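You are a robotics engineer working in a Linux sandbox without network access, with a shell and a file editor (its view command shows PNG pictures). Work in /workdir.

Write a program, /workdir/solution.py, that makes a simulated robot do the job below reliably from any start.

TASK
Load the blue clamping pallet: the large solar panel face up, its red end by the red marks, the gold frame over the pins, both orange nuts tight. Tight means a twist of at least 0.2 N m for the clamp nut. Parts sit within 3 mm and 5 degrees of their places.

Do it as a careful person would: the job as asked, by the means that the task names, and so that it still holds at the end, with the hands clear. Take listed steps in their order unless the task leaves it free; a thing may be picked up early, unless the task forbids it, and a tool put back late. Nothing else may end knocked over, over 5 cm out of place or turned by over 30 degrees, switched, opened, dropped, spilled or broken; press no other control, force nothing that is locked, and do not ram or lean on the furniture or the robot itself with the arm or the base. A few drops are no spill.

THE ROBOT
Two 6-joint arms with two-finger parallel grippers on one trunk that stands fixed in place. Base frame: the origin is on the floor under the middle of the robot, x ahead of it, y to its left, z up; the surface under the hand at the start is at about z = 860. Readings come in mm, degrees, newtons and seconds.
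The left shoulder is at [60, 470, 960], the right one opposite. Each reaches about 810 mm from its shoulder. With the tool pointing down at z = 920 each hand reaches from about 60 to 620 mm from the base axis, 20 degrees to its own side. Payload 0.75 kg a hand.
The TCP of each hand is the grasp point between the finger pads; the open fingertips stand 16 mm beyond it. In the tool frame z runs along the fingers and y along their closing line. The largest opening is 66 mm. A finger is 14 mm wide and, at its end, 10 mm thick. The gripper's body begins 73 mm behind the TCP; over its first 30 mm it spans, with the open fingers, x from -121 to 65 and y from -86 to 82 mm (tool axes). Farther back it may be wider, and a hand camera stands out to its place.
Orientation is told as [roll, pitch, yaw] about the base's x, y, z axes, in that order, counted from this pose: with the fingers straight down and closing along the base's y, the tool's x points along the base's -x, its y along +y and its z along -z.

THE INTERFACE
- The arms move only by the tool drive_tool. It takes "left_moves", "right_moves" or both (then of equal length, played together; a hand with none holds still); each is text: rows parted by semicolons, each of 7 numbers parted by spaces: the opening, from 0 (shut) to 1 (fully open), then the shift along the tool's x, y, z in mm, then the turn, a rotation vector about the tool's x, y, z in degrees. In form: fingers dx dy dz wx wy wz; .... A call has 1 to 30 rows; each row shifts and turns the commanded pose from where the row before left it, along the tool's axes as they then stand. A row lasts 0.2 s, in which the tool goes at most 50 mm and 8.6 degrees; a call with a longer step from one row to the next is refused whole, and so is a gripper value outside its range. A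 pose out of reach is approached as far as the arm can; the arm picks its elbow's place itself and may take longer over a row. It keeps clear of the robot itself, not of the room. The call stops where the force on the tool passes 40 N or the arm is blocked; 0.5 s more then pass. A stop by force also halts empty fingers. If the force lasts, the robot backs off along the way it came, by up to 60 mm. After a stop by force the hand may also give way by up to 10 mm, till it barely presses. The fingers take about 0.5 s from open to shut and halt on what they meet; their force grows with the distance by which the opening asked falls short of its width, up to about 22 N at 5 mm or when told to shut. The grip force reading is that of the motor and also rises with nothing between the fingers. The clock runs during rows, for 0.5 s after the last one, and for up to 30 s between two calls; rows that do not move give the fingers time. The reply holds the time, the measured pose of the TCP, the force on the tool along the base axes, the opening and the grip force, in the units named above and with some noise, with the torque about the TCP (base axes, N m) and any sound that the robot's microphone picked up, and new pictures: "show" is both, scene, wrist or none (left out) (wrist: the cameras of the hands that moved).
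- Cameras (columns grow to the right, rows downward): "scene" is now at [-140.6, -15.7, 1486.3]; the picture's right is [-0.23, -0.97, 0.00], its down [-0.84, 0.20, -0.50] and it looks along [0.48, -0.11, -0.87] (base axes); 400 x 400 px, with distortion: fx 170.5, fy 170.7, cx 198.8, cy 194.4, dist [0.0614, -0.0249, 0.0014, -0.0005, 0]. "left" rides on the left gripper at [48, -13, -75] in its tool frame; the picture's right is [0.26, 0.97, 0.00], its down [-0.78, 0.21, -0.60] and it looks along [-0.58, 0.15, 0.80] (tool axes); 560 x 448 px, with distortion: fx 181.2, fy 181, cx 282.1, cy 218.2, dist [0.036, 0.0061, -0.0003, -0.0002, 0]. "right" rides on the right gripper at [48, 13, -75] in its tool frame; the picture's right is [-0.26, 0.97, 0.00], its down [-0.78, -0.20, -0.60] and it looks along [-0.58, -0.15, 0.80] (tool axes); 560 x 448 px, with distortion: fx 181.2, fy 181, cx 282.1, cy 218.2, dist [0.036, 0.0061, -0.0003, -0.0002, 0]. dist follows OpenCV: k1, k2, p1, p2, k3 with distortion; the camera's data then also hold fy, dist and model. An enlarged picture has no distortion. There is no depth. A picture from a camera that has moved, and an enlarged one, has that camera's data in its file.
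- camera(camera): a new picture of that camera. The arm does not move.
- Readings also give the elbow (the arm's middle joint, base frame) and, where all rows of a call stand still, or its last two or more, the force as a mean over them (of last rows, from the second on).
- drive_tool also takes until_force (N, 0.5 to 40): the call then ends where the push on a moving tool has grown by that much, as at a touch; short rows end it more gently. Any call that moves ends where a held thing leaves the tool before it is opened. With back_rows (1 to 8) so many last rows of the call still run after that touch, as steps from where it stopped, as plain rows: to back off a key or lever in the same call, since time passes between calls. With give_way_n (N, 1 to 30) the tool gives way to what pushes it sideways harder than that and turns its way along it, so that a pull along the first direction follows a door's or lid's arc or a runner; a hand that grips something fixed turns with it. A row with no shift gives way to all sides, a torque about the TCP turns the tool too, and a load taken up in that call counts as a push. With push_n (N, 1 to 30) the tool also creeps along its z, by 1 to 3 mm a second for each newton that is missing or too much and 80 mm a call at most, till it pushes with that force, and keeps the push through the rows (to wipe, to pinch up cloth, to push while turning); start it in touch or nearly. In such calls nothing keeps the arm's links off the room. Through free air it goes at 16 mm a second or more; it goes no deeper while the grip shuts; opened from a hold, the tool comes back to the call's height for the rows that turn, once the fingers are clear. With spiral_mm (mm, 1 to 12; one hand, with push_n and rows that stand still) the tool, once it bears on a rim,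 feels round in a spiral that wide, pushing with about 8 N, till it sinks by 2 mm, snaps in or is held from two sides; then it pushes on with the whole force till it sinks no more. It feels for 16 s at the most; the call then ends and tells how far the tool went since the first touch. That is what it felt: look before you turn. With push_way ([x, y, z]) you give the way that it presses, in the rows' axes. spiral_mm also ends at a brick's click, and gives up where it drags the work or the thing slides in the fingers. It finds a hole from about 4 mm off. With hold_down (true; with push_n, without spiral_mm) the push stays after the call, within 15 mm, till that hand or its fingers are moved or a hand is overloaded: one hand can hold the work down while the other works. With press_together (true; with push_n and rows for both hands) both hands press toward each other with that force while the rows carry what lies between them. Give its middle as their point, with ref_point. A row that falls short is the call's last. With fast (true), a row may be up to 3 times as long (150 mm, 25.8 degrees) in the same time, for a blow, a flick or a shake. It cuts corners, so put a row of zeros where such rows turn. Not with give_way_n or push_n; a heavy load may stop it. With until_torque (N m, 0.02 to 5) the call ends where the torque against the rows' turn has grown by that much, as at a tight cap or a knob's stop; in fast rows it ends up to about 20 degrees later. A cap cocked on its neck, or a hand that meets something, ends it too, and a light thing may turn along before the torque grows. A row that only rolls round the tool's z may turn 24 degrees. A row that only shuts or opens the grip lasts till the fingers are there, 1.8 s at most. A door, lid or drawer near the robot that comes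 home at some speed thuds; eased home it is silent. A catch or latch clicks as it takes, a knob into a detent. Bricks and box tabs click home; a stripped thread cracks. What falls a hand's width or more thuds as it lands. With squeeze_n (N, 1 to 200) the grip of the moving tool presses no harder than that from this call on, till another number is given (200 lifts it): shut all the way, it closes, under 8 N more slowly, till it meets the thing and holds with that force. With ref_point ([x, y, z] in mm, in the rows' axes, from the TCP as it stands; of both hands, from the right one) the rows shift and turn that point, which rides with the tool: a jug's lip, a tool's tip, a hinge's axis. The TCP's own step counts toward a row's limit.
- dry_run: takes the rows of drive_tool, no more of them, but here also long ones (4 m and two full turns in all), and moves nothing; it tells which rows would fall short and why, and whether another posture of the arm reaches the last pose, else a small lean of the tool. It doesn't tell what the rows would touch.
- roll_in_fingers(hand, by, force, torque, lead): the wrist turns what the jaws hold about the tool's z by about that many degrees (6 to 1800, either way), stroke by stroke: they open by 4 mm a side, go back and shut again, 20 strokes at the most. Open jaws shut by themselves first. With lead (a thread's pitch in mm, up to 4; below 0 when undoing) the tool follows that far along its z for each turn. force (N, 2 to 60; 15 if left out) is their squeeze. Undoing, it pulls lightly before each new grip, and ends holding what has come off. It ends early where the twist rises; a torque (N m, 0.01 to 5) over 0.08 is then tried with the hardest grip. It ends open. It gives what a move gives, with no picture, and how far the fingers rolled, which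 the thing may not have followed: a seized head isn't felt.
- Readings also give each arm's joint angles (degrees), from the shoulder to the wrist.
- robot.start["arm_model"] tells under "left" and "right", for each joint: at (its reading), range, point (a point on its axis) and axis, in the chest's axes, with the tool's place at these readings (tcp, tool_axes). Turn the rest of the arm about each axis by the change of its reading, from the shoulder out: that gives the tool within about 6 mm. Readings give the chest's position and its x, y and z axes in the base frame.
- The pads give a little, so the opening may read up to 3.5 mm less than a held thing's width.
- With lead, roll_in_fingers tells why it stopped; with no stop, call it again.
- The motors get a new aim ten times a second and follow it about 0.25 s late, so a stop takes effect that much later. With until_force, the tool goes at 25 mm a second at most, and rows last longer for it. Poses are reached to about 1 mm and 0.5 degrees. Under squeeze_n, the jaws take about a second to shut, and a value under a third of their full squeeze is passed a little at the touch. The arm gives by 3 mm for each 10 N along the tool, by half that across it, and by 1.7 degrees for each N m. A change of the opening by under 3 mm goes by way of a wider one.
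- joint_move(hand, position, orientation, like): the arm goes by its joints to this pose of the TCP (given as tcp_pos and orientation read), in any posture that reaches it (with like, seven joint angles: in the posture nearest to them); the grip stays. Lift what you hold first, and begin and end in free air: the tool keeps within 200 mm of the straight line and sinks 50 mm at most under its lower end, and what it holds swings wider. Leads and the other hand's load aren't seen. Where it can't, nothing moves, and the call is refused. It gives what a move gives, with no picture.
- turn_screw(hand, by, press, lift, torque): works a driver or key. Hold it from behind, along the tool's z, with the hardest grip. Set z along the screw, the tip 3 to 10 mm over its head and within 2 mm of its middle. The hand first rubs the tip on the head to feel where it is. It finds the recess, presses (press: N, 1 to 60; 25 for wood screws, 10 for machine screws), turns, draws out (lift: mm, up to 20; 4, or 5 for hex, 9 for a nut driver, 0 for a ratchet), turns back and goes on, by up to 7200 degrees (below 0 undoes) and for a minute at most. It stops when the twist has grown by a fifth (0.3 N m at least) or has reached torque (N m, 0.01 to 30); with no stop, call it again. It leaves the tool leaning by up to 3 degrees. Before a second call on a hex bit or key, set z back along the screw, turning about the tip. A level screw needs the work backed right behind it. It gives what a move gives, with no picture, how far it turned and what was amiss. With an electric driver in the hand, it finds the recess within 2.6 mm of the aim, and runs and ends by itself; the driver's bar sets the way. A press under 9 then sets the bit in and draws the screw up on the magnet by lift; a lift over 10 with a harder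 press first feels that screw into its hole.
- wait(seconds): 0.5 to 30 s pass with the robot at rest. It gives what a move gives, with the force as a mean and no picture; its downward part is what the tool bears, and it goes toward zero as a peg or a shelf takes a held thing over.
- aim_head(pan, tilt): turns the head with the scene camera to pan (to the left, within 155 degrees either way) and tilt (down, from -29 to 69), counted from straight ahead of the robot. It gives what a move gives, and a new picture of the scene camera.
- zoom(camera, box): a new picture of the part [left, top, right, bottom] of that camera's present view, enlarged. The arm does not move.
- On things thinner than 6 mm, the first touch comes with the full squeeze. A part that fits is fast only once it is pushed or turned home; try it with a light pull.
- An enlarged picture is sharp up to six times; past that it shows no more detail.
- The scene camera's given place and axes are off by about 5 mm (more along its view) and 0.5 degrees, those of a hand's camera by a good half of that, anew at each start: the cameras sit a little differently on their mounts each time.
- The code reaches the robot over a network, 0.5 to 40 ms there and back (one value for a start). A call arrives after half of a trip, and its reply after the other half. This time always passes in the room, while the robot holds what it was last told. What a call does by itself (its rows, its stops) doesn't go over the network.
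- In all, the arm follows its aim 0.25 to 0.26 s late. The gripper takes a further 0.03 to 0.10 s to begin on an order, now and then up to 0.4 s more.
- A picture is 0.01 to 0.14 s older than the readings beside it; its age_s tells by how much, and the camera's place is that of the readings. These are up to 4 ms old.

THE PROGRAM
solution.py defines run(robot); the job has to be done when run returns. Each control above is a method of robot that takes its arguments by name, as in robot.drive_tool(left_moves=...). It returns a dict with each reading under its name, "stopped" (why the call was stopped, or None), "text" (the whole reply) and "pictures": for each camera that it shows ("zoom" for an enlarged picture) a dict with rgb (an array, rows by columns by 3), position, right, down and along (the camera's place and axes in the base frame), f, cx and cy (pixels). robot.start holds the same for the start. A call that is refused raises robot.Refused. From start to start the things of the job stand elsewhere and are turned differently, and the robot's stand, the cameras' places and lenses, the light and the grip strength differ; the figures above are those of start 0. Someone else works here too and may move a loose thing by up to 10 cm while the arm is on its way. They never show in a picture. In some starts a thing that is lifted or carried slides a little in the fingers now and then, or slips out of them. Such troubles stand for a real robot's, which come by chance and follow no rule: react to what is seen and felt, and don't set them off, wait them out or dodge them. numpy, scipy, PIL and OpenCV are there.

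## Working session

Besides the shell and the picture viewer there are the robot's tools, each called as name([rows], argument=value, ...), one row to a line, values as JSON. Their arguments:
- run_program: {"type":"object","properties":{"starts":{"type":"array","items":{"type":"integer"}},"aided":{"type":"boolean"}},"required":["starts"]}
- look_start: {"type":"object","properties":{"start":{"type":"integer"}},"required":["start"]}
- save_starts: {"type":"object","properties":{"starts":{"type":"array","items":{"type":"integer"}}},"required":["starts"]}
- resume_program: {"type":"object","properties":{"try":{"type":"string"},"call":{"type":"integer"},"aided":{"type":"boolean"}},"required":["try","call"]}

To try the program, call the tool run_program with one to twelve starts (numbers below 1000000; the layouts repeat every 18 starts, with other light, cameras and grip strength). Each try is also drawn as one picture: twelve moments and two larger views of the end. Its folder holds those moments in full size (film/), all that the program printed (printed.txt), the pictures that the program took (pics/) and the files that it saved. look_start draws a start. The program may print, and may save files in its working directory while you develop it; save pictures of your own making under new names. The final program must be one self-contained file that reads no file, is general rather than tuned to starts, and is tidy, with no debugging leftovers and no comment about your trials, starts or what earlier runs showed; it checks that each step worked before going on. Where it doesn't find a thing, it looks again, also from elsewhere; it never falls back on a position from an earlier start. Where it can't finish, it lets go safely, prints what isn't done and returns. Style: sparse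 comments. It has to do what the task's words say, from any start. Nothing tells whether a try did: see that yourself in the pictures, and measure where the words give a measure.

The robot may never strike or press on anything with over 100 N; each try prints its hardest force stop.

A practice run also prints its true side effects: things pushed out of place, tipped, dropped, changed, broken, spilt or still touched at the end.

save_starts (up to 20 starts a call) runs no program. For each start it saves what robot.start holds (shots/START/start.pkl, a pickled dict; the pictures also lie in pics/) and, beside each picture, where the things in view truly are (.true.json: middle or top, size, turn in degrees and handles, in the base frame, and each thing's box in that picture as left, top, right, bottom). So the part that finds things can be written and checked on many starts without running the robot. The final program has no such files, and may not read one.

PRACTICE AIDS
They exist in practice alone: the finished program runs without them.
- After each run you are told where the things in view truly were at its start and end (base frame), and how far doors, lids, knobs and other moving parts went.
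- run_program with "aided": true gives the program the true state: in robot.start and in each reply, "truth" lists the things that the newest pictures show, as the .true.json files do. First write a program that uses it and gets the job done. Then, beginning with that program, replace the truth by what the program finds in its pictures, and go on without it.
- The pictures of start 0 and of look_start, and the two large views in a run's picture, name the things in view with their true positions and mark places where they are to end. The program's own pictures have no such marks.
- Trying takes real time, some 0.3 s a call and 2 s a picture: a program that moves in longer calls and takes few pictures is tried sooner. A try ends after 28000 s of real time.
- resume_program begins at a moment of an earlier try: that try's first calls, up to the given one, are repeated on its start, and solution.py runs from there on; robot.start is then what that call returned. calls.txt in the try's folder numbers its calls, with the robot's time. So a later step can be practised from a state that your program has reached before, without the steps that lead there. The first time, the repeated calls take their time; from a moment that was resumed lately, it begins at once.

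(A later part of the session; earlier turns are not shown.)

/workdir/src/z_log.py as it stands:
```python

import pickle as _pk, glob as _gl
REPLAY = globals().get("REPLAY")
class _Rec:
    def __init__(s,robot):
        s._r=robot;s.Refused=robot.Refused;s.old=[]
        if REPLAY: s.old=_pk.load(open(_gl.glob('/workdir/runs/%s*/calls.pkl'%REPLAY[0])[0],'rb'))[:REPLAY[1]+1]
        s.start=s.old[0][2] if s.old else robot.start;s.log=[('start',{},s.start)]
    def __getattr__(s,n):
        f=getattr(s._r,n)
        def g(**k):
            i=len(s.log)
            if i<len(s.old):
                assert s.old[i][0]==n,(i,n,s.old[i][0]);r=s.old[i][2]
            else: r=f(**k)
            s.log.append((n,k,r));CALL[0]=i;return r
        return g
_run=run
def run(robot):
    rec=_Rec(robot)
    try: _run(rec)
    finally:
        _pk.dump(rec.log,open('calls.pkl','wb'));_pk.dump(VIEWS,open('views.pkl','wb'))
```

```bash
cd /workdir && cat build.sh && wc -l src/*
```

```text
#!/bin/bash
cd /workdir
case "$1" in
final) cat src/a_geom.py src/b_vision.py src/c_arm.py src/d_*.py | grep -v '# dev$' > solution.py;;
exp) cat src/a_geom.py src/b_vision.py src/c_arm.py src/dev_note.py $(ls src/d_*.py 2>/dev/null) src/exp.py src/z_log.py > solution.py;;
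*) cat src/a_geom.py src/b_vision.py src/c_arm.py src/dev_note.py src/d_*.py src/z_log.py > solution.py;;
esac
python3 -m py_compile solution.py
  100 src/a_geom.py
  295 src/b_vision.py
  250 src/c_arm.py
  150 src/d_1_scene.py
  102 src/d_2_plan.py
  377 src/d_3_job.py
   10 src/dev_note.py
   16 src/exp.py
   23 src/z_log.py
 1323 total
```

```bash
cd /workdir && cat src/a_geom.py src/c_arm.py
```

```text
"""Load the clamping pallet: solar panel, clamp frame, two nuts."""
import copy
import itertools

import cv2
import numpy as np
from scipy.spatial.transform import Rotation

TABLE = 860.0
TIP = 16.0
OPENING = 66.0
SIDE = {"left": 1, "right": -1}
DOWN = np.diag([-1.0, 1.0, -1.0])


class Trouble(Exception):
    pass


# ---------------------------------------------------------------- geometry

def turn(vec):
    return Rotation.from_rotvec(vec, degrees=True).as_matrix()


def rotvec(R):
    return Rotation.from_matrix(R[:3, :3]).as_rotvec(degrees=True)


def pose(p=(0, 0, 0), R=None):
    T = np.eye(4)
    T[:3, 3] = p
    if R is not None:
        T[:3, :3] = R
    return T


def flat(x, y, z, yaw=0.0):
    return pose((x, y, z), turn((0, 0, yaw)))


def flats(places):
    """Poses on the table from an array of (x, y, yaw)."""
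    T = np.tile(flat(0, 0, TABLE), places.shape[:-1] + (1, 1))
    cos, sin = np.cos(np.radians(places[..., 2])), np.sin(np.radians(places[..., 2]))
    T[..., 0, 0], T[..., 0, 1], T[..., 1, 0], T[..., 1, 1], T[..., :2, 3] = cos, -sin, sin, cos, places[..., :2]
    return T


def place_of(T):
    return np.r_[T[:2, 3], yaw_of(T)]


def twist(v):
    return pose(v[:3], turn(v[3:]))


def untwist(T):
    return np.r_[T[:3, 3], rotvec(T)]


def inv(T):
    return pose(-T[:3, :3].T @ T[:3, 3], T[:3, :3].T)


def carry(T, points):
    return np.asarray(points, float) @ T[:3, :3].T + T[:3, 3]


def carry_all(poses, points):
    return points @ np.swapaxes(poses[..., :3, :3], -1, -2) + poses[..., None, :3, 3]


def shifted(T, by):
    return pose(T[:3, 3] + by, T[:3, :3])


def yaw_of(T):
    return np.degrees(np.arctan2(T[1, 0], T[0, 0]))


def tilt_of(T):
    return np.degrees(np.arccos(np.clip(T[2, 2], -1, 1)))


def wrap(angle):
    return (angle + 180) % 360 - 180


def excess(value, limit):
    return np.maximum(value - limit, 0)


def unit(v):
    return v / np.maximum(np.linalg.norm(v, axis=-1, keepdims=True), 1e-9)


def corners(box):
    return np.array(list(itertools.product(box[0:2], box[2:4], box[4:6])), float)



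# ---------------------------------------------------------------- the arms

UPPER_ARM, FOREARM, HAND = np.hypot(60, 300), 300.0, 200.0
FLANGE = np.array([[0, 0, 1.0], [0, 1, 0], [-1, 0, 0]])
EASY_STRETCH, FULL_STRETCH = 578.0, 597.0
CLEAR = TABLE + 56


def shoulder(hand):
    return np.array([60.0, 470 * SIDE[hand], 960])


def forward(hand, q):
    upper = turn((0, 0, q[0])) @ turn((0, q[1], 0))
    fore = upper @ turn((0, q[2], 0))
    last = fore @ Rotation.from_euler("XYX", q[3:], degrees=True).as_matrix()
    return pose(shoulder(hand) + upper @ (60, 0, 300) + fore @ (FOREARM, 0, 0) + last @ (HAND, 0, 0), last @ FLANGE)


def wrist_place(hand, T):
    return T[..., :3, 3] - HAND * T[..., :3, 2] - shoulder(hand)


def joints_for(hand, T):
    x, y, z = wrist_place(hand, T)
    d = min(np.linalg.norm((x, y, z)), UPPER_ARM + FOREARM - 3)
    rise = np.arctan2(z, np.hypot(x, y))
    upper = rise + np.arccos((UPPER_ARM ** 2 + d ** 2 - FOREARM ** 2) / (2 * UPPER_ARM * d))
    fore = rise - np.arccos((FOREARM ** 2 + d ** 2 - UPPER_ARM ** 2) / (2 * FOREARM * d))
    swing, lift, pitch = np.degrees([np.arctan2(y, x), np.arctan2(300, 60) - upper, -fore])
    wrist = (turn((0, 0, swing)) @ turn((0, pitch, 0))).T @ T[:3, :3] @ FLANGE.T
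    return np.r_[swing, lift, pitch - lift, Rotation.from_matrix(wrist).as_euler("XYX", degrees=True)]


def heading(hand, T):
    """The tool's yaw as (direction of the arm, twist of the wrist against it)."""
    wrist = wrist_place(hand, T)
    swing = np.degrees(np.arctan2(wrist[..., 1], wrist[..., 0]))
    yaw = np.degrees(np.arctan2(-T[..., 1, 0] - T[..., 0, 1], T[..., 1, 1] - T[..., 0, 0]))
    return swing, wrap(yaw - swing)


def overreach(hand, T):
    """How far tool poses lie beyond the arm's easy range; below zero within it."""
    wrist = wrist_place(hand, T)
    backward = -(unit(wrist[..., :2]) * T[..., :2, 2]).sum(-1)
    return np.max([np.linalg.norm(wrist, axis=-1) - EASY_STRETCH, 2 * (np.abs(heading(hand, T)[1]) - 160), 200 * (backward - 0.42)], 0)


def within_reach(hand, T):
    wrist = wrist_place(hand, T)
    over = excess(np.linalg.norm(wrist[:2]), np.sqrt(FULL_STRETCH ** 2 - wrist[2] ** 2))
    return shifted(T, np.r_[-over * unit(wrist[:2]), 0])


def softness(hand, q):
    """How far each joint's command must lead it: against gravity, and either way against friction."""
    reach = np.linalg.norm(carry(forward(hand, q), (0, 0, -30))[:2] - shoulder(hand)[:2])
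    return np.array([0, -0.003 * reach, -0.3, 0, 0, 0]), np.array([0.12, 0.0018 * reach, 0.35, 0.12, 0.2, 0.12])


def upright(x, y, z, yaw):
    return pose((x, y, z), turn((0, 0, yaw)) @ DOWN)


def raised(T, by):
    return shifted(T, (0, 0, by))


class Arm:
    """One arm. `at` is where the tool really is; `aim` is the commanded pose, in the motors' own reckoning."""

    def __init__(self, robot, hand):
        self.robot, self.hand = robot, hand
        self.offsets = np.zeros(6)
        self.doubt = np.diag(np.square([0.3, 1.0, 1.0, 2.0, 2.0, 0.3]))
        self.mount = nominal_mount(hand)
        self.opening = 1.0
        self.held = self.held_at = None
        self.parked = self.levelled = False
        self.trim = np.zeros(6)
        start = robot.start[hand + "_tcp_pos"]
        self.read(robot.joint_move(hand=hand, position=start, orientation=[0, 0, 0], like=robot.start[hand + "_joint angles"]))
        self.aim = upright(*start, 0)

    def read(self, reply):
        s = -SIDE[self.hand]
        self.joints = np.array(reply[self.hand + "_joint angles"])[[0, 1, 3, 4, 5, 6]] * (s, 1, 1, s, 1, s) - (0, 0, 90, 0, 0, 0)
        self.at = forward(self.hand, self.joints + self.offsets)
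        self.width = reply[self.hand + "_width"]
        self.force = np.array(reply[self.hand + "_ft_force"])
        self.torque = reply[self.hand + "_wrist_torque"][2]
        self.reply = reply

    def learn(self, T, level):
        """Correct the joint readings by a thing seen at T that is known to lie flat at this level."""
        seen = inv(self.at) @ T

        def miss(offsets):
            M = forward(self.hand, self.joints + offsets) @ seen
            return np.array([M[2, 3] - level, np.degrees(M[0, 2]), np.degrees(M[1, 2])])

        slope = np.stack([(miss(self.offsets + 0.01 * e) - miss(self.offsets)) / 0.01 for e in np.eye(6)], 1)
        self.doubt += np.eye(6) * 0.03 ** 2
        trust = np.linalg.inv(slope @ self.doubt @ slope.T + np.diag(np.square([0.6, 0.4, 0.4])))
        if miss(self.offsets) @ trust @ miss(self.offsets) < 60:
            gain = self.doubt @ slope.T @ trust
            self.offsets = self.offsets - gain @ miss(self.offsets)
            self.doubt = self.doubt - gain @ slope @ self.doubt
            self.levelled = True
            self.read(self.reply)
        return self.at @ seen

    def send(self, aims, **options):
        """Command these poses one after the other. Tells why the robot stopped, if it did."""
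        self.parked = False
        for k in range(0, len(aims), 30):
            rows = []
            for aim in aims[k:k + 30]:
                rows.append(" ".join("%.3f" % v for v in (self.opening, *untwist(inv(self.aim) @ aim))))
                self.aim = aim
            self.read(self.robot.drive_tool(**{self.hand + "_moves": ";".join(rows)}, **options))
            if self.reply["stopped"]:
                note("stopped", self.hand, self.reply["stopped"], self.at[:3, 3], self.force)  # dev
                self.aim = forward(self.hand, self.joints)
                return self.reply["stopped"]

    def go(self, aims, step=40):
        stopped = self.send([aim for start, end in zip([self.aim, *aims], aims) for aim in self.way(start, end, step, 8.4)])
        if stopped:
            raise Trouble("the %s arm was stopped: %s" % (self.hand, stopped))

    def way(self, start, end, step, angle):
        spin = sum(heading(self.hand, end)) - sum(heading(self.hand, start))
        lean = rotvec((turn((0, 0, spin)) @ start[:3, :3]).T @ end[:3, :3])
        shift = end[:3, 3] - start[:3, 3]
        n = int(max(np.linalg.norm(shift) / step, (abs(spin) + np.linalg.norm(lean)) / angle)) + 1
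        return [within_reach(self.hand, pose(start[:3, 3] + shift * t, turn((0, 0, spin * t)) @ start[:3, :3] @ turn(lean * t)))
                for t in np.arange(1, n + 1) / n]

    def joints_at(self, T):
        return joints_for(self.hand, within_reach(self.hand, T)) - self.offsets

    def aim_for(self, q, motion):
        """The command that brings the joints to q when they get there by this motion."""
        sag, play = softness(self.hand, q)
        return forward(self.hand, q + sag + self.trim + play * np.clip(wrap(motion) / 0.15, -1, 1))

    def move(self, *stops, step=25):
        path = [T for start, end in zip([self.at, *stops], stops) for T in self.way(start, end, step, min(7.0, step / 2))]
        joints = np.array([self.joints, *map(self.joints_at, path)])
        self.trim = np.zeros(6)
        self.go([self.aim_for(q, motion) for q, motion in zip(joints[1:], np.diff(joints, axis=0))])

    def above(self, T):
        """The pose, raised till the fingers and what they hold pass over all that lies on the bench."""
        points = corners((-7, 7, -43, 43, TIP, TIP))
        if self.held:
            points = np.vstack([points, carry(self.held_at, self.held.shape.corners)])
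        return raised(T, excess(CLEAR, carry(T, points)[:, 2].min()))

    def rise(self):
        self.move(self.above(self.at), step=12)

    def hover(self, T):
        self.move(self.above(self.at), self.above(T), step=15 if self.held else 25)

    def nudge(self, target, free=False):
        """A short move that also makes up for what the last one fell short; in free air that is a lasting error."""
        sag, play = softness(self.hand, self.joints)
        aimed = joints_for(self.hand, self.aim)
        lead = wrap(aimed - self.joints) - sag
        self.trim = np.clip(self.trim, lead - play, lead + play)
        if free:
            self.aim, self.trim = forward(self.hand, aimed - self.trim), np.zeros(6)
        q = self.joints_at(target)
        self.go([self.aim_for(q, q - self.joints)], 10)

    def lack(self, target):
        return np.r_[target[:3, 3] - self.at[:3, 3], rotvec(target[:3, :3] @ self.at[:3, :3].T)]

    def lower(self, target, above=0.0, feel=0.0):
        """Come down in steps to `above` the target, keeping over it. Tells whether something was touched,
        which is expected only in the last `feel` mm."""
        friction = 4.0
        for _ in range(45):
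            lack = self.lack(target)
            height, aside = -lack[2] - above, np.linalg.norm(lack[:2])
            note("   low", lack, self.force, self.trim) if LOUD else 0  # dev
            if self.force[2] > friction + (4.5 if height < feel else 12):
                return True
            if height < 0.6:
                return False
            drop = float(np.clip(height / 3, 1.3, 9)) * (0.4 if aside > 1 + height / 5 else 1)
            before = self.at[2, 3]
            self.nudge(raised(target, above + height - drop), height > feel and self.force[2] < friction + 2)
            if before - self.at[2, 3] > 0.7 * drop:
                friction = np.clip(self.force[2], friction, friction + 1)
        return True

    def bear(self, depth=0.0):
        """Let the tool float where it is, or bear down by a command so many mm deeper."""
        self.trim = np.zeros(6)
        self.go([raised(self.aim_for(self.joints, np.zeros(6)), -depth)], 10)

    def roll(self, by, step=20, **options):
        n = int(abs(by) / step) + 1
        return self.send([self.aim @ pose(R=turn((0, 0, by * k / n))) for k in range(1, n + 1)], **options)

    def fingers(self, width):
        self.opening = float(np.clip(width / OPENING, 0, 1))
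        self.go([self.aim] * 3)

    def park(self):
        if not self.parked:
            self.opening = 1.0
            self.move(raised(self.at, excess(TABLE + 110, self.at[2, 3])), upright(300, 440 * SIDE[self.hand], 1080, -20 * SIDE[self.hand]))
            self.parked = True

    def view(self, points=None):
        """The hand camera's picture with the fingers masked; with points, enlarged round them."""
        if points is None:
            pic = self.robot.camera(camera=self.hand)["pictures"][self.hand]
        else:
            whole = self.robot.start["pictures"][self.hand]
            box = box_round(whole, project(whole, carry(inv(self.at @ self.mount), points)))
            pic = self.robot.zoom(camera=self.hand, box=box)["pictures"]["zoom"]
        fingers = [carry(self.at, finger_points(hull, side, self.width)) for side in (1, -1) for hull in FINGER_HULLS]
        view = View(pic, self.at @ self.mount).without(fingers)
        VIEWS.append(dict(pic=pic, at=view.at, tool=self.at, hidden=view.hidden, w=self.width, h=self.hand, fits=[]))  # dev
        return view

    def find_camera(self):
        """Where the camera sits on the hand, from its picture of the open fingertips. Tells how well they showed."""
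        pic = self.robot.zoom(camera=self.hand, box=[170, 120, 390, 295])["pictures"]["zoom"]
        view, tips = View(pic, nominal_mount(self.hand)), FingerTips(self.width)
        fit = max((Fit([view], tips, pose((x, y, 0)), (4, 4, 4, 0.2, 0.2, 0.2), (25, 12, 6, 3, 3))
                   for x in (-8, -4, 0, 4, 8) for y in (-5, 0, 5)), key=lambda f: f.count)
        note("camera", self.hand, (inv(fit.T) @ view.at)[:3, 3], fit.share)  # dev
        return fit.share, inv(fit.T) @ view.at


def box_round(pic, uv):
    size = np.array(pic["rgb"].shape[1::-1])
    low, high = np.clip(uv.min(0), 0, size), np.clip(uv.max(0), 0, size)
    span = size * np.clip(((high - low + 12) / size).max(), 1 / 6, 1)
    corner = np.clip((low + high - span) / 2, 0, size - span)
    return [int(round(v)) for v in (*corner, *(corner + span))]
```

```bash
cd /workdir && cat src/b_vision.py
```

```text
# ---------------------------------------------------------------- shapes of the parts

BLUE, CELLS, RED, GOLD, ORANGE, COPPER, DARK, GREY, OTHER, UNSURE = range(10)
# For each colour, a mix of red, green and blue that rises where that colour begins.
TONES = np.array([(-1, 0, 1), (-1, 0, 1), (1, -1, 0), (0.5, 0.5, -1), (1, -1, 0), (0, 1, -1), (-0.3, -0.4, -0.3), (-0.3, -0.4, -0.3)])


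class Shape:
    """Coloured boxes (x0, x1, y0, y1, z0, z1, colour), with z = 0 at the part's underside."""

    def __init__(self, boxes, colours, level):
        self.boxes = np.array(boxes, float)
        self.colours = colours
        self.level = level
        self.solids = [corners(b) for b in self.boxes]
        self.corners = np.vstack(self.solids)
        points, ways = [], []
        for box in self.boxes[self.boxes[:, 6] != UNSURE]:
            c = corners(box)
            for a, b in itertools.combinations(c, 2):
                length = np.linalg.norm(b - a)
                if np.count_nonzero(b - a) == 1 and length > 4:
                    steps = np.linspace(1.2, length - 1.2, int(length / 1.5))
                    points += [a + (b - a) * s / length for s in steps]
                    ways += [(b - a) / length] * len(steps)
        self.points, self.ways = np.array(points), np.array(ways)

    def face_along(self, eye, rays):
        """The colour that each ray meets first; plus a half on a side wall."""
        rays = np.where(np.abs(rays) < 1e-9, 1e-9, rays)[:, None]
        eye = np.atleast_2d(eye)[:, None]
        a, b = (self.boxes[:, 0:6:2] - eye) / rays, (self.boxes[:, 1:6:2] - eye) / rays
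        slabs = np.minimum(a, b)
        enter = np.where(slabs.max(2) > np.maximum(a, b).min(2), np.inf, slabs.max(2))
        first = enter.argmin(1)
        wall = slabs[np.arange(len(first)), first].argmax(1) < 2
        return np.where(np.isfinite(enter.min(1)), self.boxes[first, 6] + 0.5 * wall, OTHER)

    def outline(self, eye):
        """Edge points of the top faces seen from the eye, each with its direction into a known colour, and that colour."""
        rays = self.points - eye
        across = unit(np.cross(unit(rays), self.ways))
        seen = [self.face_along(eye, rays + across * s) for s in (-1.0, -0.004, 0.004, 1.0)]
        keep = (seen[0] == seen[1]) & (seen[2] == seen[3]) & (seen[1] != seen[2])
        keep &= (np.maximum(seen[1], seen[2]) < UNSURE) & np.isin(np.minimum(seen[1], seen[2]), self.colours)
        inward = np.where((seen[1] < seen[2])[:, None], -across, across)
        return self.points[keep], self.ways[keep], inward[keep], np.minimum(seen[1], seen[2])[keep].astype(int)

    def plan(self, points):
        eyes = np.c_[points, np.full(len(points), 100.0)]
        return self.face_along(eyes, np.tile([0, 0, -1.0], (len(points), 1))).astype(int)


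class Disc:
    """An upright knurled cylinder with a bore."""

    colours = (ORANGE,)

    def __init__(self, radius, foot, height):
        self.radius, self.foot, self.level = radius, foot, height
        self.boxes = np.array([(-radius, radius, -radius, radius, 0, height, ORANGE)])
        a = np.radians(np.arange(0, 360, 2.5))
        self.ring = np.c_[np.cos(a), np.sin(a), 0 * a]
        self.corners = np.vstack([self.ring[::9] * radius + (0, 0, z) for z in (0, height)])
        self.solids = [self.corners]

    def outline(self, eye):
        near = self.ring @ eye > self.radius
        points = self.ring * self.radius + np.outer(np.where(near, self.foot, self.level), (0, 0, 1))
        ways = np.cross((0, 0, 1), self.ring)
        across = unit(np.cross(points - eye, ways))
        inward = across * np.sign((across * ((0, 0, self.level / 2) - points)).sum(1))[:, None]
        return points, ways, inward, np.full(len(points), ORANGE)

    def plan(self, points):
        return np.where(np.linalg.norm(points, axis=1) < self.radius + 1, ORANGE, OTHER)


def mirrored(box, x=True, y=True):
    return [(*sorted((box[0] * i, box[1] * i)), *sorted((box[2] * j, box[3] * j)), *box[4:])
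            for i in ((1, -1) if x else (1,)) for j in ((1, -1) if y else (1,))]


STUD_X, STUD_TOP, PAD_TOP, COLLAR_TOP = 61.4, 36.0, 18.0, 20.0
KEY = (48.2, 18.0)
PALLET_BOXES = (
    [(-77.85, 77.85, -42.3, 42.3, 0, 10, BLUE), (-33.95, 33.95, -16.95, 16.95, 10, 18, OTHER), (44.5, 52, 14, 22, 10, 28, UNSURE)]
    + mirrored((-52.4, -29.9, 30.95, 40.8, 10, 10.1, RED), x=False)
    + mirrored((40.9, 44.1, -29, 29, 10, 19, OTHER), y=False) + mirrored((26.1, 44.1, 25.9, 29, 10, 19, OTHER))
    + mirrored((40.4, 44.6, -29.5, 29.5, 18, 21, UNSURE), y=False) + mirrored((25.6, 44.6, 25.4, 29.5, 18, 21, UNSURE))
    + mirrored((53, 70, -8.5, 8.5, 10, 21, UNSURE), y=False) + mirrored((57.5, 65.5, -4, 4, 20, 37, UNSURE), y=False))
PANEL_COVER = [(-43, 43, -28, 28, 17, 23, UNSURE)]
FRAME_COVER = [(-75.5, 75.5, -29.5, 29.5, 20, 30, UNSURE)]
NUT_COVER = mirrored((48, 75, -13.5, 13.5, 29, 48, UNSURE), y=False)
PALLET = Shape(PALLET_BOXES, (BLUE, RED), 10)
PALLET_WITH_PANEL = Shape(PALLET_BOXES + PANEL_COVER, (BLUE, RED), 10)
PALLET_WITH_FRAME = Shape(PALLET_BOXES + FRAME_COVER + NUT_COVER, (BLUE, RED), 10)
FRAME_BOXES = mirrored((39.67, 73.85, -27.8, 27.8, 0, 8, GOLD), y=False) + mirrored((-39.67, 39.67, 20.17, 27.8, 0, 8, GOLD), x=False)
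FRAME = Shape(FRAME_BOXES, (GOLD,), 8)
PANEL = Shape([(-39.9, 39.9, -24.9, 24.9, 0, 3, OTHER), (-31.2, 31.2, -22.15, 22.15, 3, 3.01, CELLS), (-39.9, -32.3, -24.9, 24.9, 3, 3.01, RED)]
              + mirrored((33.75, 38.65, -9.1, 9.1, 3, 3.02, COPPER), y=False), (CELLS, RED, COPPER), 3)
RIBS = mirrored((-70, 70, 22, 28, 4, 14, UNSURE), x=False)
BOARD = Shape([(-74.8, 74.8, -49.8, 49.8, 0, 4, GREY)], (GREY,), 4)
NUT = Disc(12.75, 4.0, 14.0)

# One finger, from its tip: along the tool's x, outward from its inner face, along the tool's z.
FINGER_TIP = np.array([(8.3, 0, 0), (-1.9, 0, 0), (8.3, 1.4, 0), (-10.9, 2.5, -30), (14.4, 2.5, -30), (14.4, 14.5, -30)])
FINGER_HULLS = [np.vstack([FINGER_TIP, [(-17, 4, -47), (18, 4, -44), (18, 20, -44), (-17, 20, -47)]]),
                np.array([(x, y, z) for y in (3, 23) for x, z in ((18, -41), (25, -45), (29, -52), (26, -64), (-22, -64), (-17, -45))]),
                corners((-22, 24, 3, 24, -80, -62))]


# ---------------------------------------------------------------- pictures

def camera_pose(pic):
    axes = np.c_[pic["right"], pic["down"], pic["along"]]
    return pose(pic["position"], Rotation.from_matrix(axes).as_matrix())


class View:
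    """A picture with its colour masks; `at` is the camera's pose in the frame that things are sought in."""

    def __init__(self, pic, at):
        self.pic, self.at = pic, at
        self.rgb = pic["rgb"].astype(np.float32)
        few = self.rgb[::4, ::4].reshape(-1, 3)
        grey = few[(few.max(1) < 1.45 * few.min(1)) & (few.max(1) < 245) & (few.min(1) > 50)]
        if len(grey) > 200:
            self.rgb /= np.median(grey / grey.mean(1, keepdims=True), 0)
        r, g, b = np.log(cv2.GaussianBlur(self.rgb, (0, 0), 0.7) + 12).transpose(2, 0, 1)
        u, v = r - g, g - b
        light = self.rgb.max(2) / np.percentile(few.max(1), 90)
        self.masks = {BLUE: (u + v < -0.42) & (v < -0.1), CELLS: (u + v < -0.22) & (v < -0.13), RED: (u > 0.4) & (v < 0.3 * u),
                      GOLD: (u < 0.36) & (v > 0.5), ORANGE: (u > 0.3) & (v > 0.28),
                      COPPER: (u < 0.45) & (u + v > 0.28) & (v > 0.16), DARK: light < 0.4,
                      GREY: (light > 0.22) & (light < 0.6) & (np.abs(u) < 0.15) & (np.abs(v) < 0.15)}
        self.hidden = np.zeros(light.shape, np.uint8)

    def project(self, points):
        return project(self.pic, carry(inv(self.at), points))

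    def without(self, solids):
        """The same view with these convex solids masked."""
        view = copy.copy(self)
        view.hidden = self.hidden.copy()
        for points in solids:
            hull = cv2.convexHull(np.round(np.clip(self.project(points), -5000, 5000)).astype(np.int32))
            cv2.fillConvexPoly(view.hidden, hull, 1)
            cv2.polylines(view.hidden, [hull], True, 1, 2 * int(1.5 + self.pic["f"] / 200))
        return view

    def sample(self, image, uv, outside=0.0):
        uv = uv.astype(np.float32)
        return cv2.remap(np.asarray(image, np.float32), uv[..., 0], uv[..., 1], cv2.INTER_LINEAR,
                         borderMode=cv2.BORDER_CONSTANT, borderValue=outside)

    def colour_at(self, points):
        uv = self.project(points)[None]
        seen = self.sample(self.hidden, uv, 1.0)[0] == 0
        return self.sample(self.rgb, uv)[0][seen]

    def edges(self, uv, inward, colours, reach):
        """How far along `inward` the colour begins, to a fraction of a pixel; nan where no edge shows."""
        steps = np.arange(-reach - 3, reach + 3.1, 0.5)
        line = uv[:, None] + inward[:, None] * steps[:, None]
        tone = np.einsum("nkc,nc->nk", self.sample(self.rgb, line), TONES[colours])
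        tone[self.sample(self.hidden, line, 1.0) > 0] = np.nan
        rise = np.nan_to_num(tone[:, 9:-3] - tone[:, 3:-9] + 0 * (tone[:, 12:] + tone[:, :-12]))
        least = np.zeros(len(uv))
        for colour in set(colours):
            own = colours == colour
            rise[own] *= self.sample(self.masks[colour], line[own, 10:-2]) > 0.5
            least[own] = max(15.0, 0.4 * np.percentile(rise[own].max(1), 70))
        peak = (rise * (1 - 0.4 * np.abs(steps[6:-6]) / reach)).argmax(1)
        rows = np.arange(len(uv))[:, None]
        near = peak[:, None] + np.arange(1, 11)
        slope = np.nan_to_num(tone[rows, near + 1] - tone[rows, near])
        slope = np.maximum(slope - 0.25 * slope.max(1, keepdims=True), 0)
        offset = (slope * (steps[near] + 0.25)).sum(1) / (slope.sum(1) + 1e-9)
        return np.where(rise[rows[:, 0], peak] > least, offset, np.nan)


def project(pic, points):
    xy = points[..., :2] / np.maximum(points[..., 2:], 1.0)
    if pic.get("dist") is not None:
        r2 = np.minimum((xy ** 2).sum(-1, keepdims=True), 4.0)
        xy = xy * (1 + pic["dist"][0] * r2 + pic["dist"][1] * r2 ** 2)
    return xy * (pic["f"], pic.get("fy", pic["f"])) + (pic["cx"], pic["cy"])


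def match_edges(view, shape, T, reach):
    points, ways, inward, colours = shape.outline(carry(inv(T), view.at[:3, 3]))
    uv = view.project(carry(T, points))
    normal = unit(view.project(carry(T, points + 0.2 * ways)) - uv)[:, ::-1] * (1, -1)
    normal *= np.sign(((view.project(carry(T, points + 0.2 * inward)) - uv) * normal).sum(1))[:, None]
    seen = view.sample(view.hidden, uv[:, None] + normal[:, None] * [[-3], [3]], 1.0).max(1) == 0
    if not seen.any():
        return points[seen], uv[seen], normal[seen], np.zeros(0)
    points, uv, normal = points[seen], uv[seen], normal[seen]
    offset = view.edges(uv, normal, colours[seen], reach)
    return points, uv + normal * offset[:, None], normal, offset


class Fit:
    """The pose of a shape whose outline lies best on the pictures' edges."""

    def __init__(self, views, shape, guess, doubt=(15, 15, 15, 6, 6, 8), reaches=(20, 12, 6, 3, 3)):
        T, stiffness = guess, np.diag(1 / np.square(doubt, dtype=float))
        self.T, self.count, self.share, self.spread = guess, 0, 0.0, np.array(doubt, float)
        for reach in reaches:
            matches = [(view, *match_edges(view, shape, T, reach)[:3]) for view in views]

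            def misses(at):
                return np.concatenate([((v.project(carry(at, p)) - uv) * n).sum(1) for v, p, uv, n in matches])

            if np.isfinite(misses(T)).sum() < 12:
                return
            for width in (1.0, 0.6, 0.35, 0.25):
                miss = misses(T)
                found = np.isfinite(miss)
                slope = np.stack([(misses(T @ twist(0.01 * e)) - miss)[found] / 0.01 for e in np.eye(6)], 1)
                weight = 1 / (1 + (miss[found] / max(0.6, reach * width * 0.6)) ** 2) ** 2 / max(2.0, reach ** 2 / 4)
                normal = slope.T @ (slope * weight[:, None]) + stiffness
                pull = slope.T @ (weight * miss[found]) + stiffness @ untwist(inv(guess) @ T)
                T = T @ twist(-np.linalg.solve(normal, pull))
        good = np.abs(np.nan_to_num(misses(T), nan=99.0)) < max(1.2, views[0].pic["f"] / 250)
        self.T, self.count, self.share = T, int(good.sum()), float(good.mean())
        self.spread = np.sqrt(np.diag(np.linalg.inv(normal)))


def search(views, shape, area, level, yaws=range(0, 360, 5), count=1, cell=2.0):
    """Best places (score, pose) of a shape lying at `level` within area (x0, x1, y0, y1), by its colours."""
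    half = int((np.linalg.norm(shape.corners[:, :2], axis=1).max() + 10) / cell)
    xs, ys = (np.arange(area[k] - half * cell, area[k + 1] + half * cell + 1, cell) for k in (0, 2))
    ground = np.stack(np.meshgrid(xs, ys, [level + shape.level], indexing="ij"), -1)[:, :, 0]
    seen, maps = 0, dict.fromkeys(shape.colours, 0)
    for view in views:
        uv = view.project(ground)
        clear = 1 - view.sample(view.hidden, uv, 1.0)
        seen = seen + clear
        for colour in maps:
            maps[colour] = maps[colour] + clear * view.sample(view.masks[colour], uv)
    grid = np.stack(np.meshgrid(*[np.arange(-half, half + 1) * cell] * 2, indexing="ij"), -1)
    plan = shape.plan(grid.reshape(-1, 2)).reshape(grid.shape[:2])
    best = np.full((len(xs) - 2 * half, len(ys) - 2 * half), -9.0)
    best_yaw = np.zeros_like(best)
    layers = []
    for colour, weight in zip(shape.colours, np.array([1.0, 0.4, 0.15]) / sum([1.0, 0.4, 0.15][:len(maps)])):
        body = (plan == colour).astype(np.float32)
        rim = cv2.dilate(body, np.ones((9, 9))) * (1 - cv2.dilate(body, np.ones((3, 3)))) * (plan != UNSURE)
        has = maps[colour] / np.maximum(seen, 1)
        body, rim = body * weight / body.sum(), rim * weight / min(body.sum(), 1.4 * rim.sum())
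        layers += [(has, 1.3 * body - rim), (np.minimum(seen, 1), -0.3 * body)]
    for yaw in yaws:
        spin = cv2.getRotationMatrix2D((half, half), float(yaw), 1.0)
        score = sum(cv2.matchTemplate(np.float32(image), cv2.warpAffine(np.float32(kernel), spin, kernel.shape), cv2.TM_CCORR)
                    for image, kernel in layers)
        best_yaw[score > best] = yaw
        best = np.maximum(best, score)
    places = []
    for _ in range(count):
        i, j = np.unravel_index(best.argmax(), best.shape)
        places.append((best[i, j], flat(xs[i + half], ys[j + half], level, best_yaw[i, j])))
        gap = int(max(shape.corners[:, 1].max(), 20) / cell)
        best[max(0, i - gap):i + gap + 1, max(0, j - gap):j + gap + 1] = -9
    return places


def finger_points(points, side, width):
    return (points + (0, width / 2, TIP - 0.8)) * (1, side, 1)


class FingerTips:
    """The outlines of both fingertips as the hand's own camera sees them, in the tool frame."""

    def __init__(self, width):
        rows = []
        for side in (1, -1):
            c = finger_points(FINGER_TIP, side, width)
            for a, b, first, last, n in ((0, 1, 0.15, 0.85, 24), (1, 3, 0.05, 0.8, 30), (2, 5, 0.05, 0.8, 30)):
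                rows += [(c[a] + (c[b] - c[a]) * s, unit(c[b] - c[a]), c.mean(0)) for s in np.linspace(first, last, n)]
        self.points, self.ways, self.middles = np.array(rows).transpose(1, 0, 2)

    def outline(self, eye):
        across = unit(np.cross(self.points - eye, self.ways))
        inward = across * np.sign((across * (self.middles - self.points)).sum(1))[:, None]
        return self.points, self.ways, inward, np.full(len(inward), DARK)


def nominal_mount(hand):
    along = unit(np.array([-0.5772, 0.1535 * SIDE[hand], 0.802]))
    right = unit(np.cross(along, (0, 0, 1)))
    return pose((48, -12.75 * SIDE[hand], -75), np.c_[right, np.cross(along, right), along])
```

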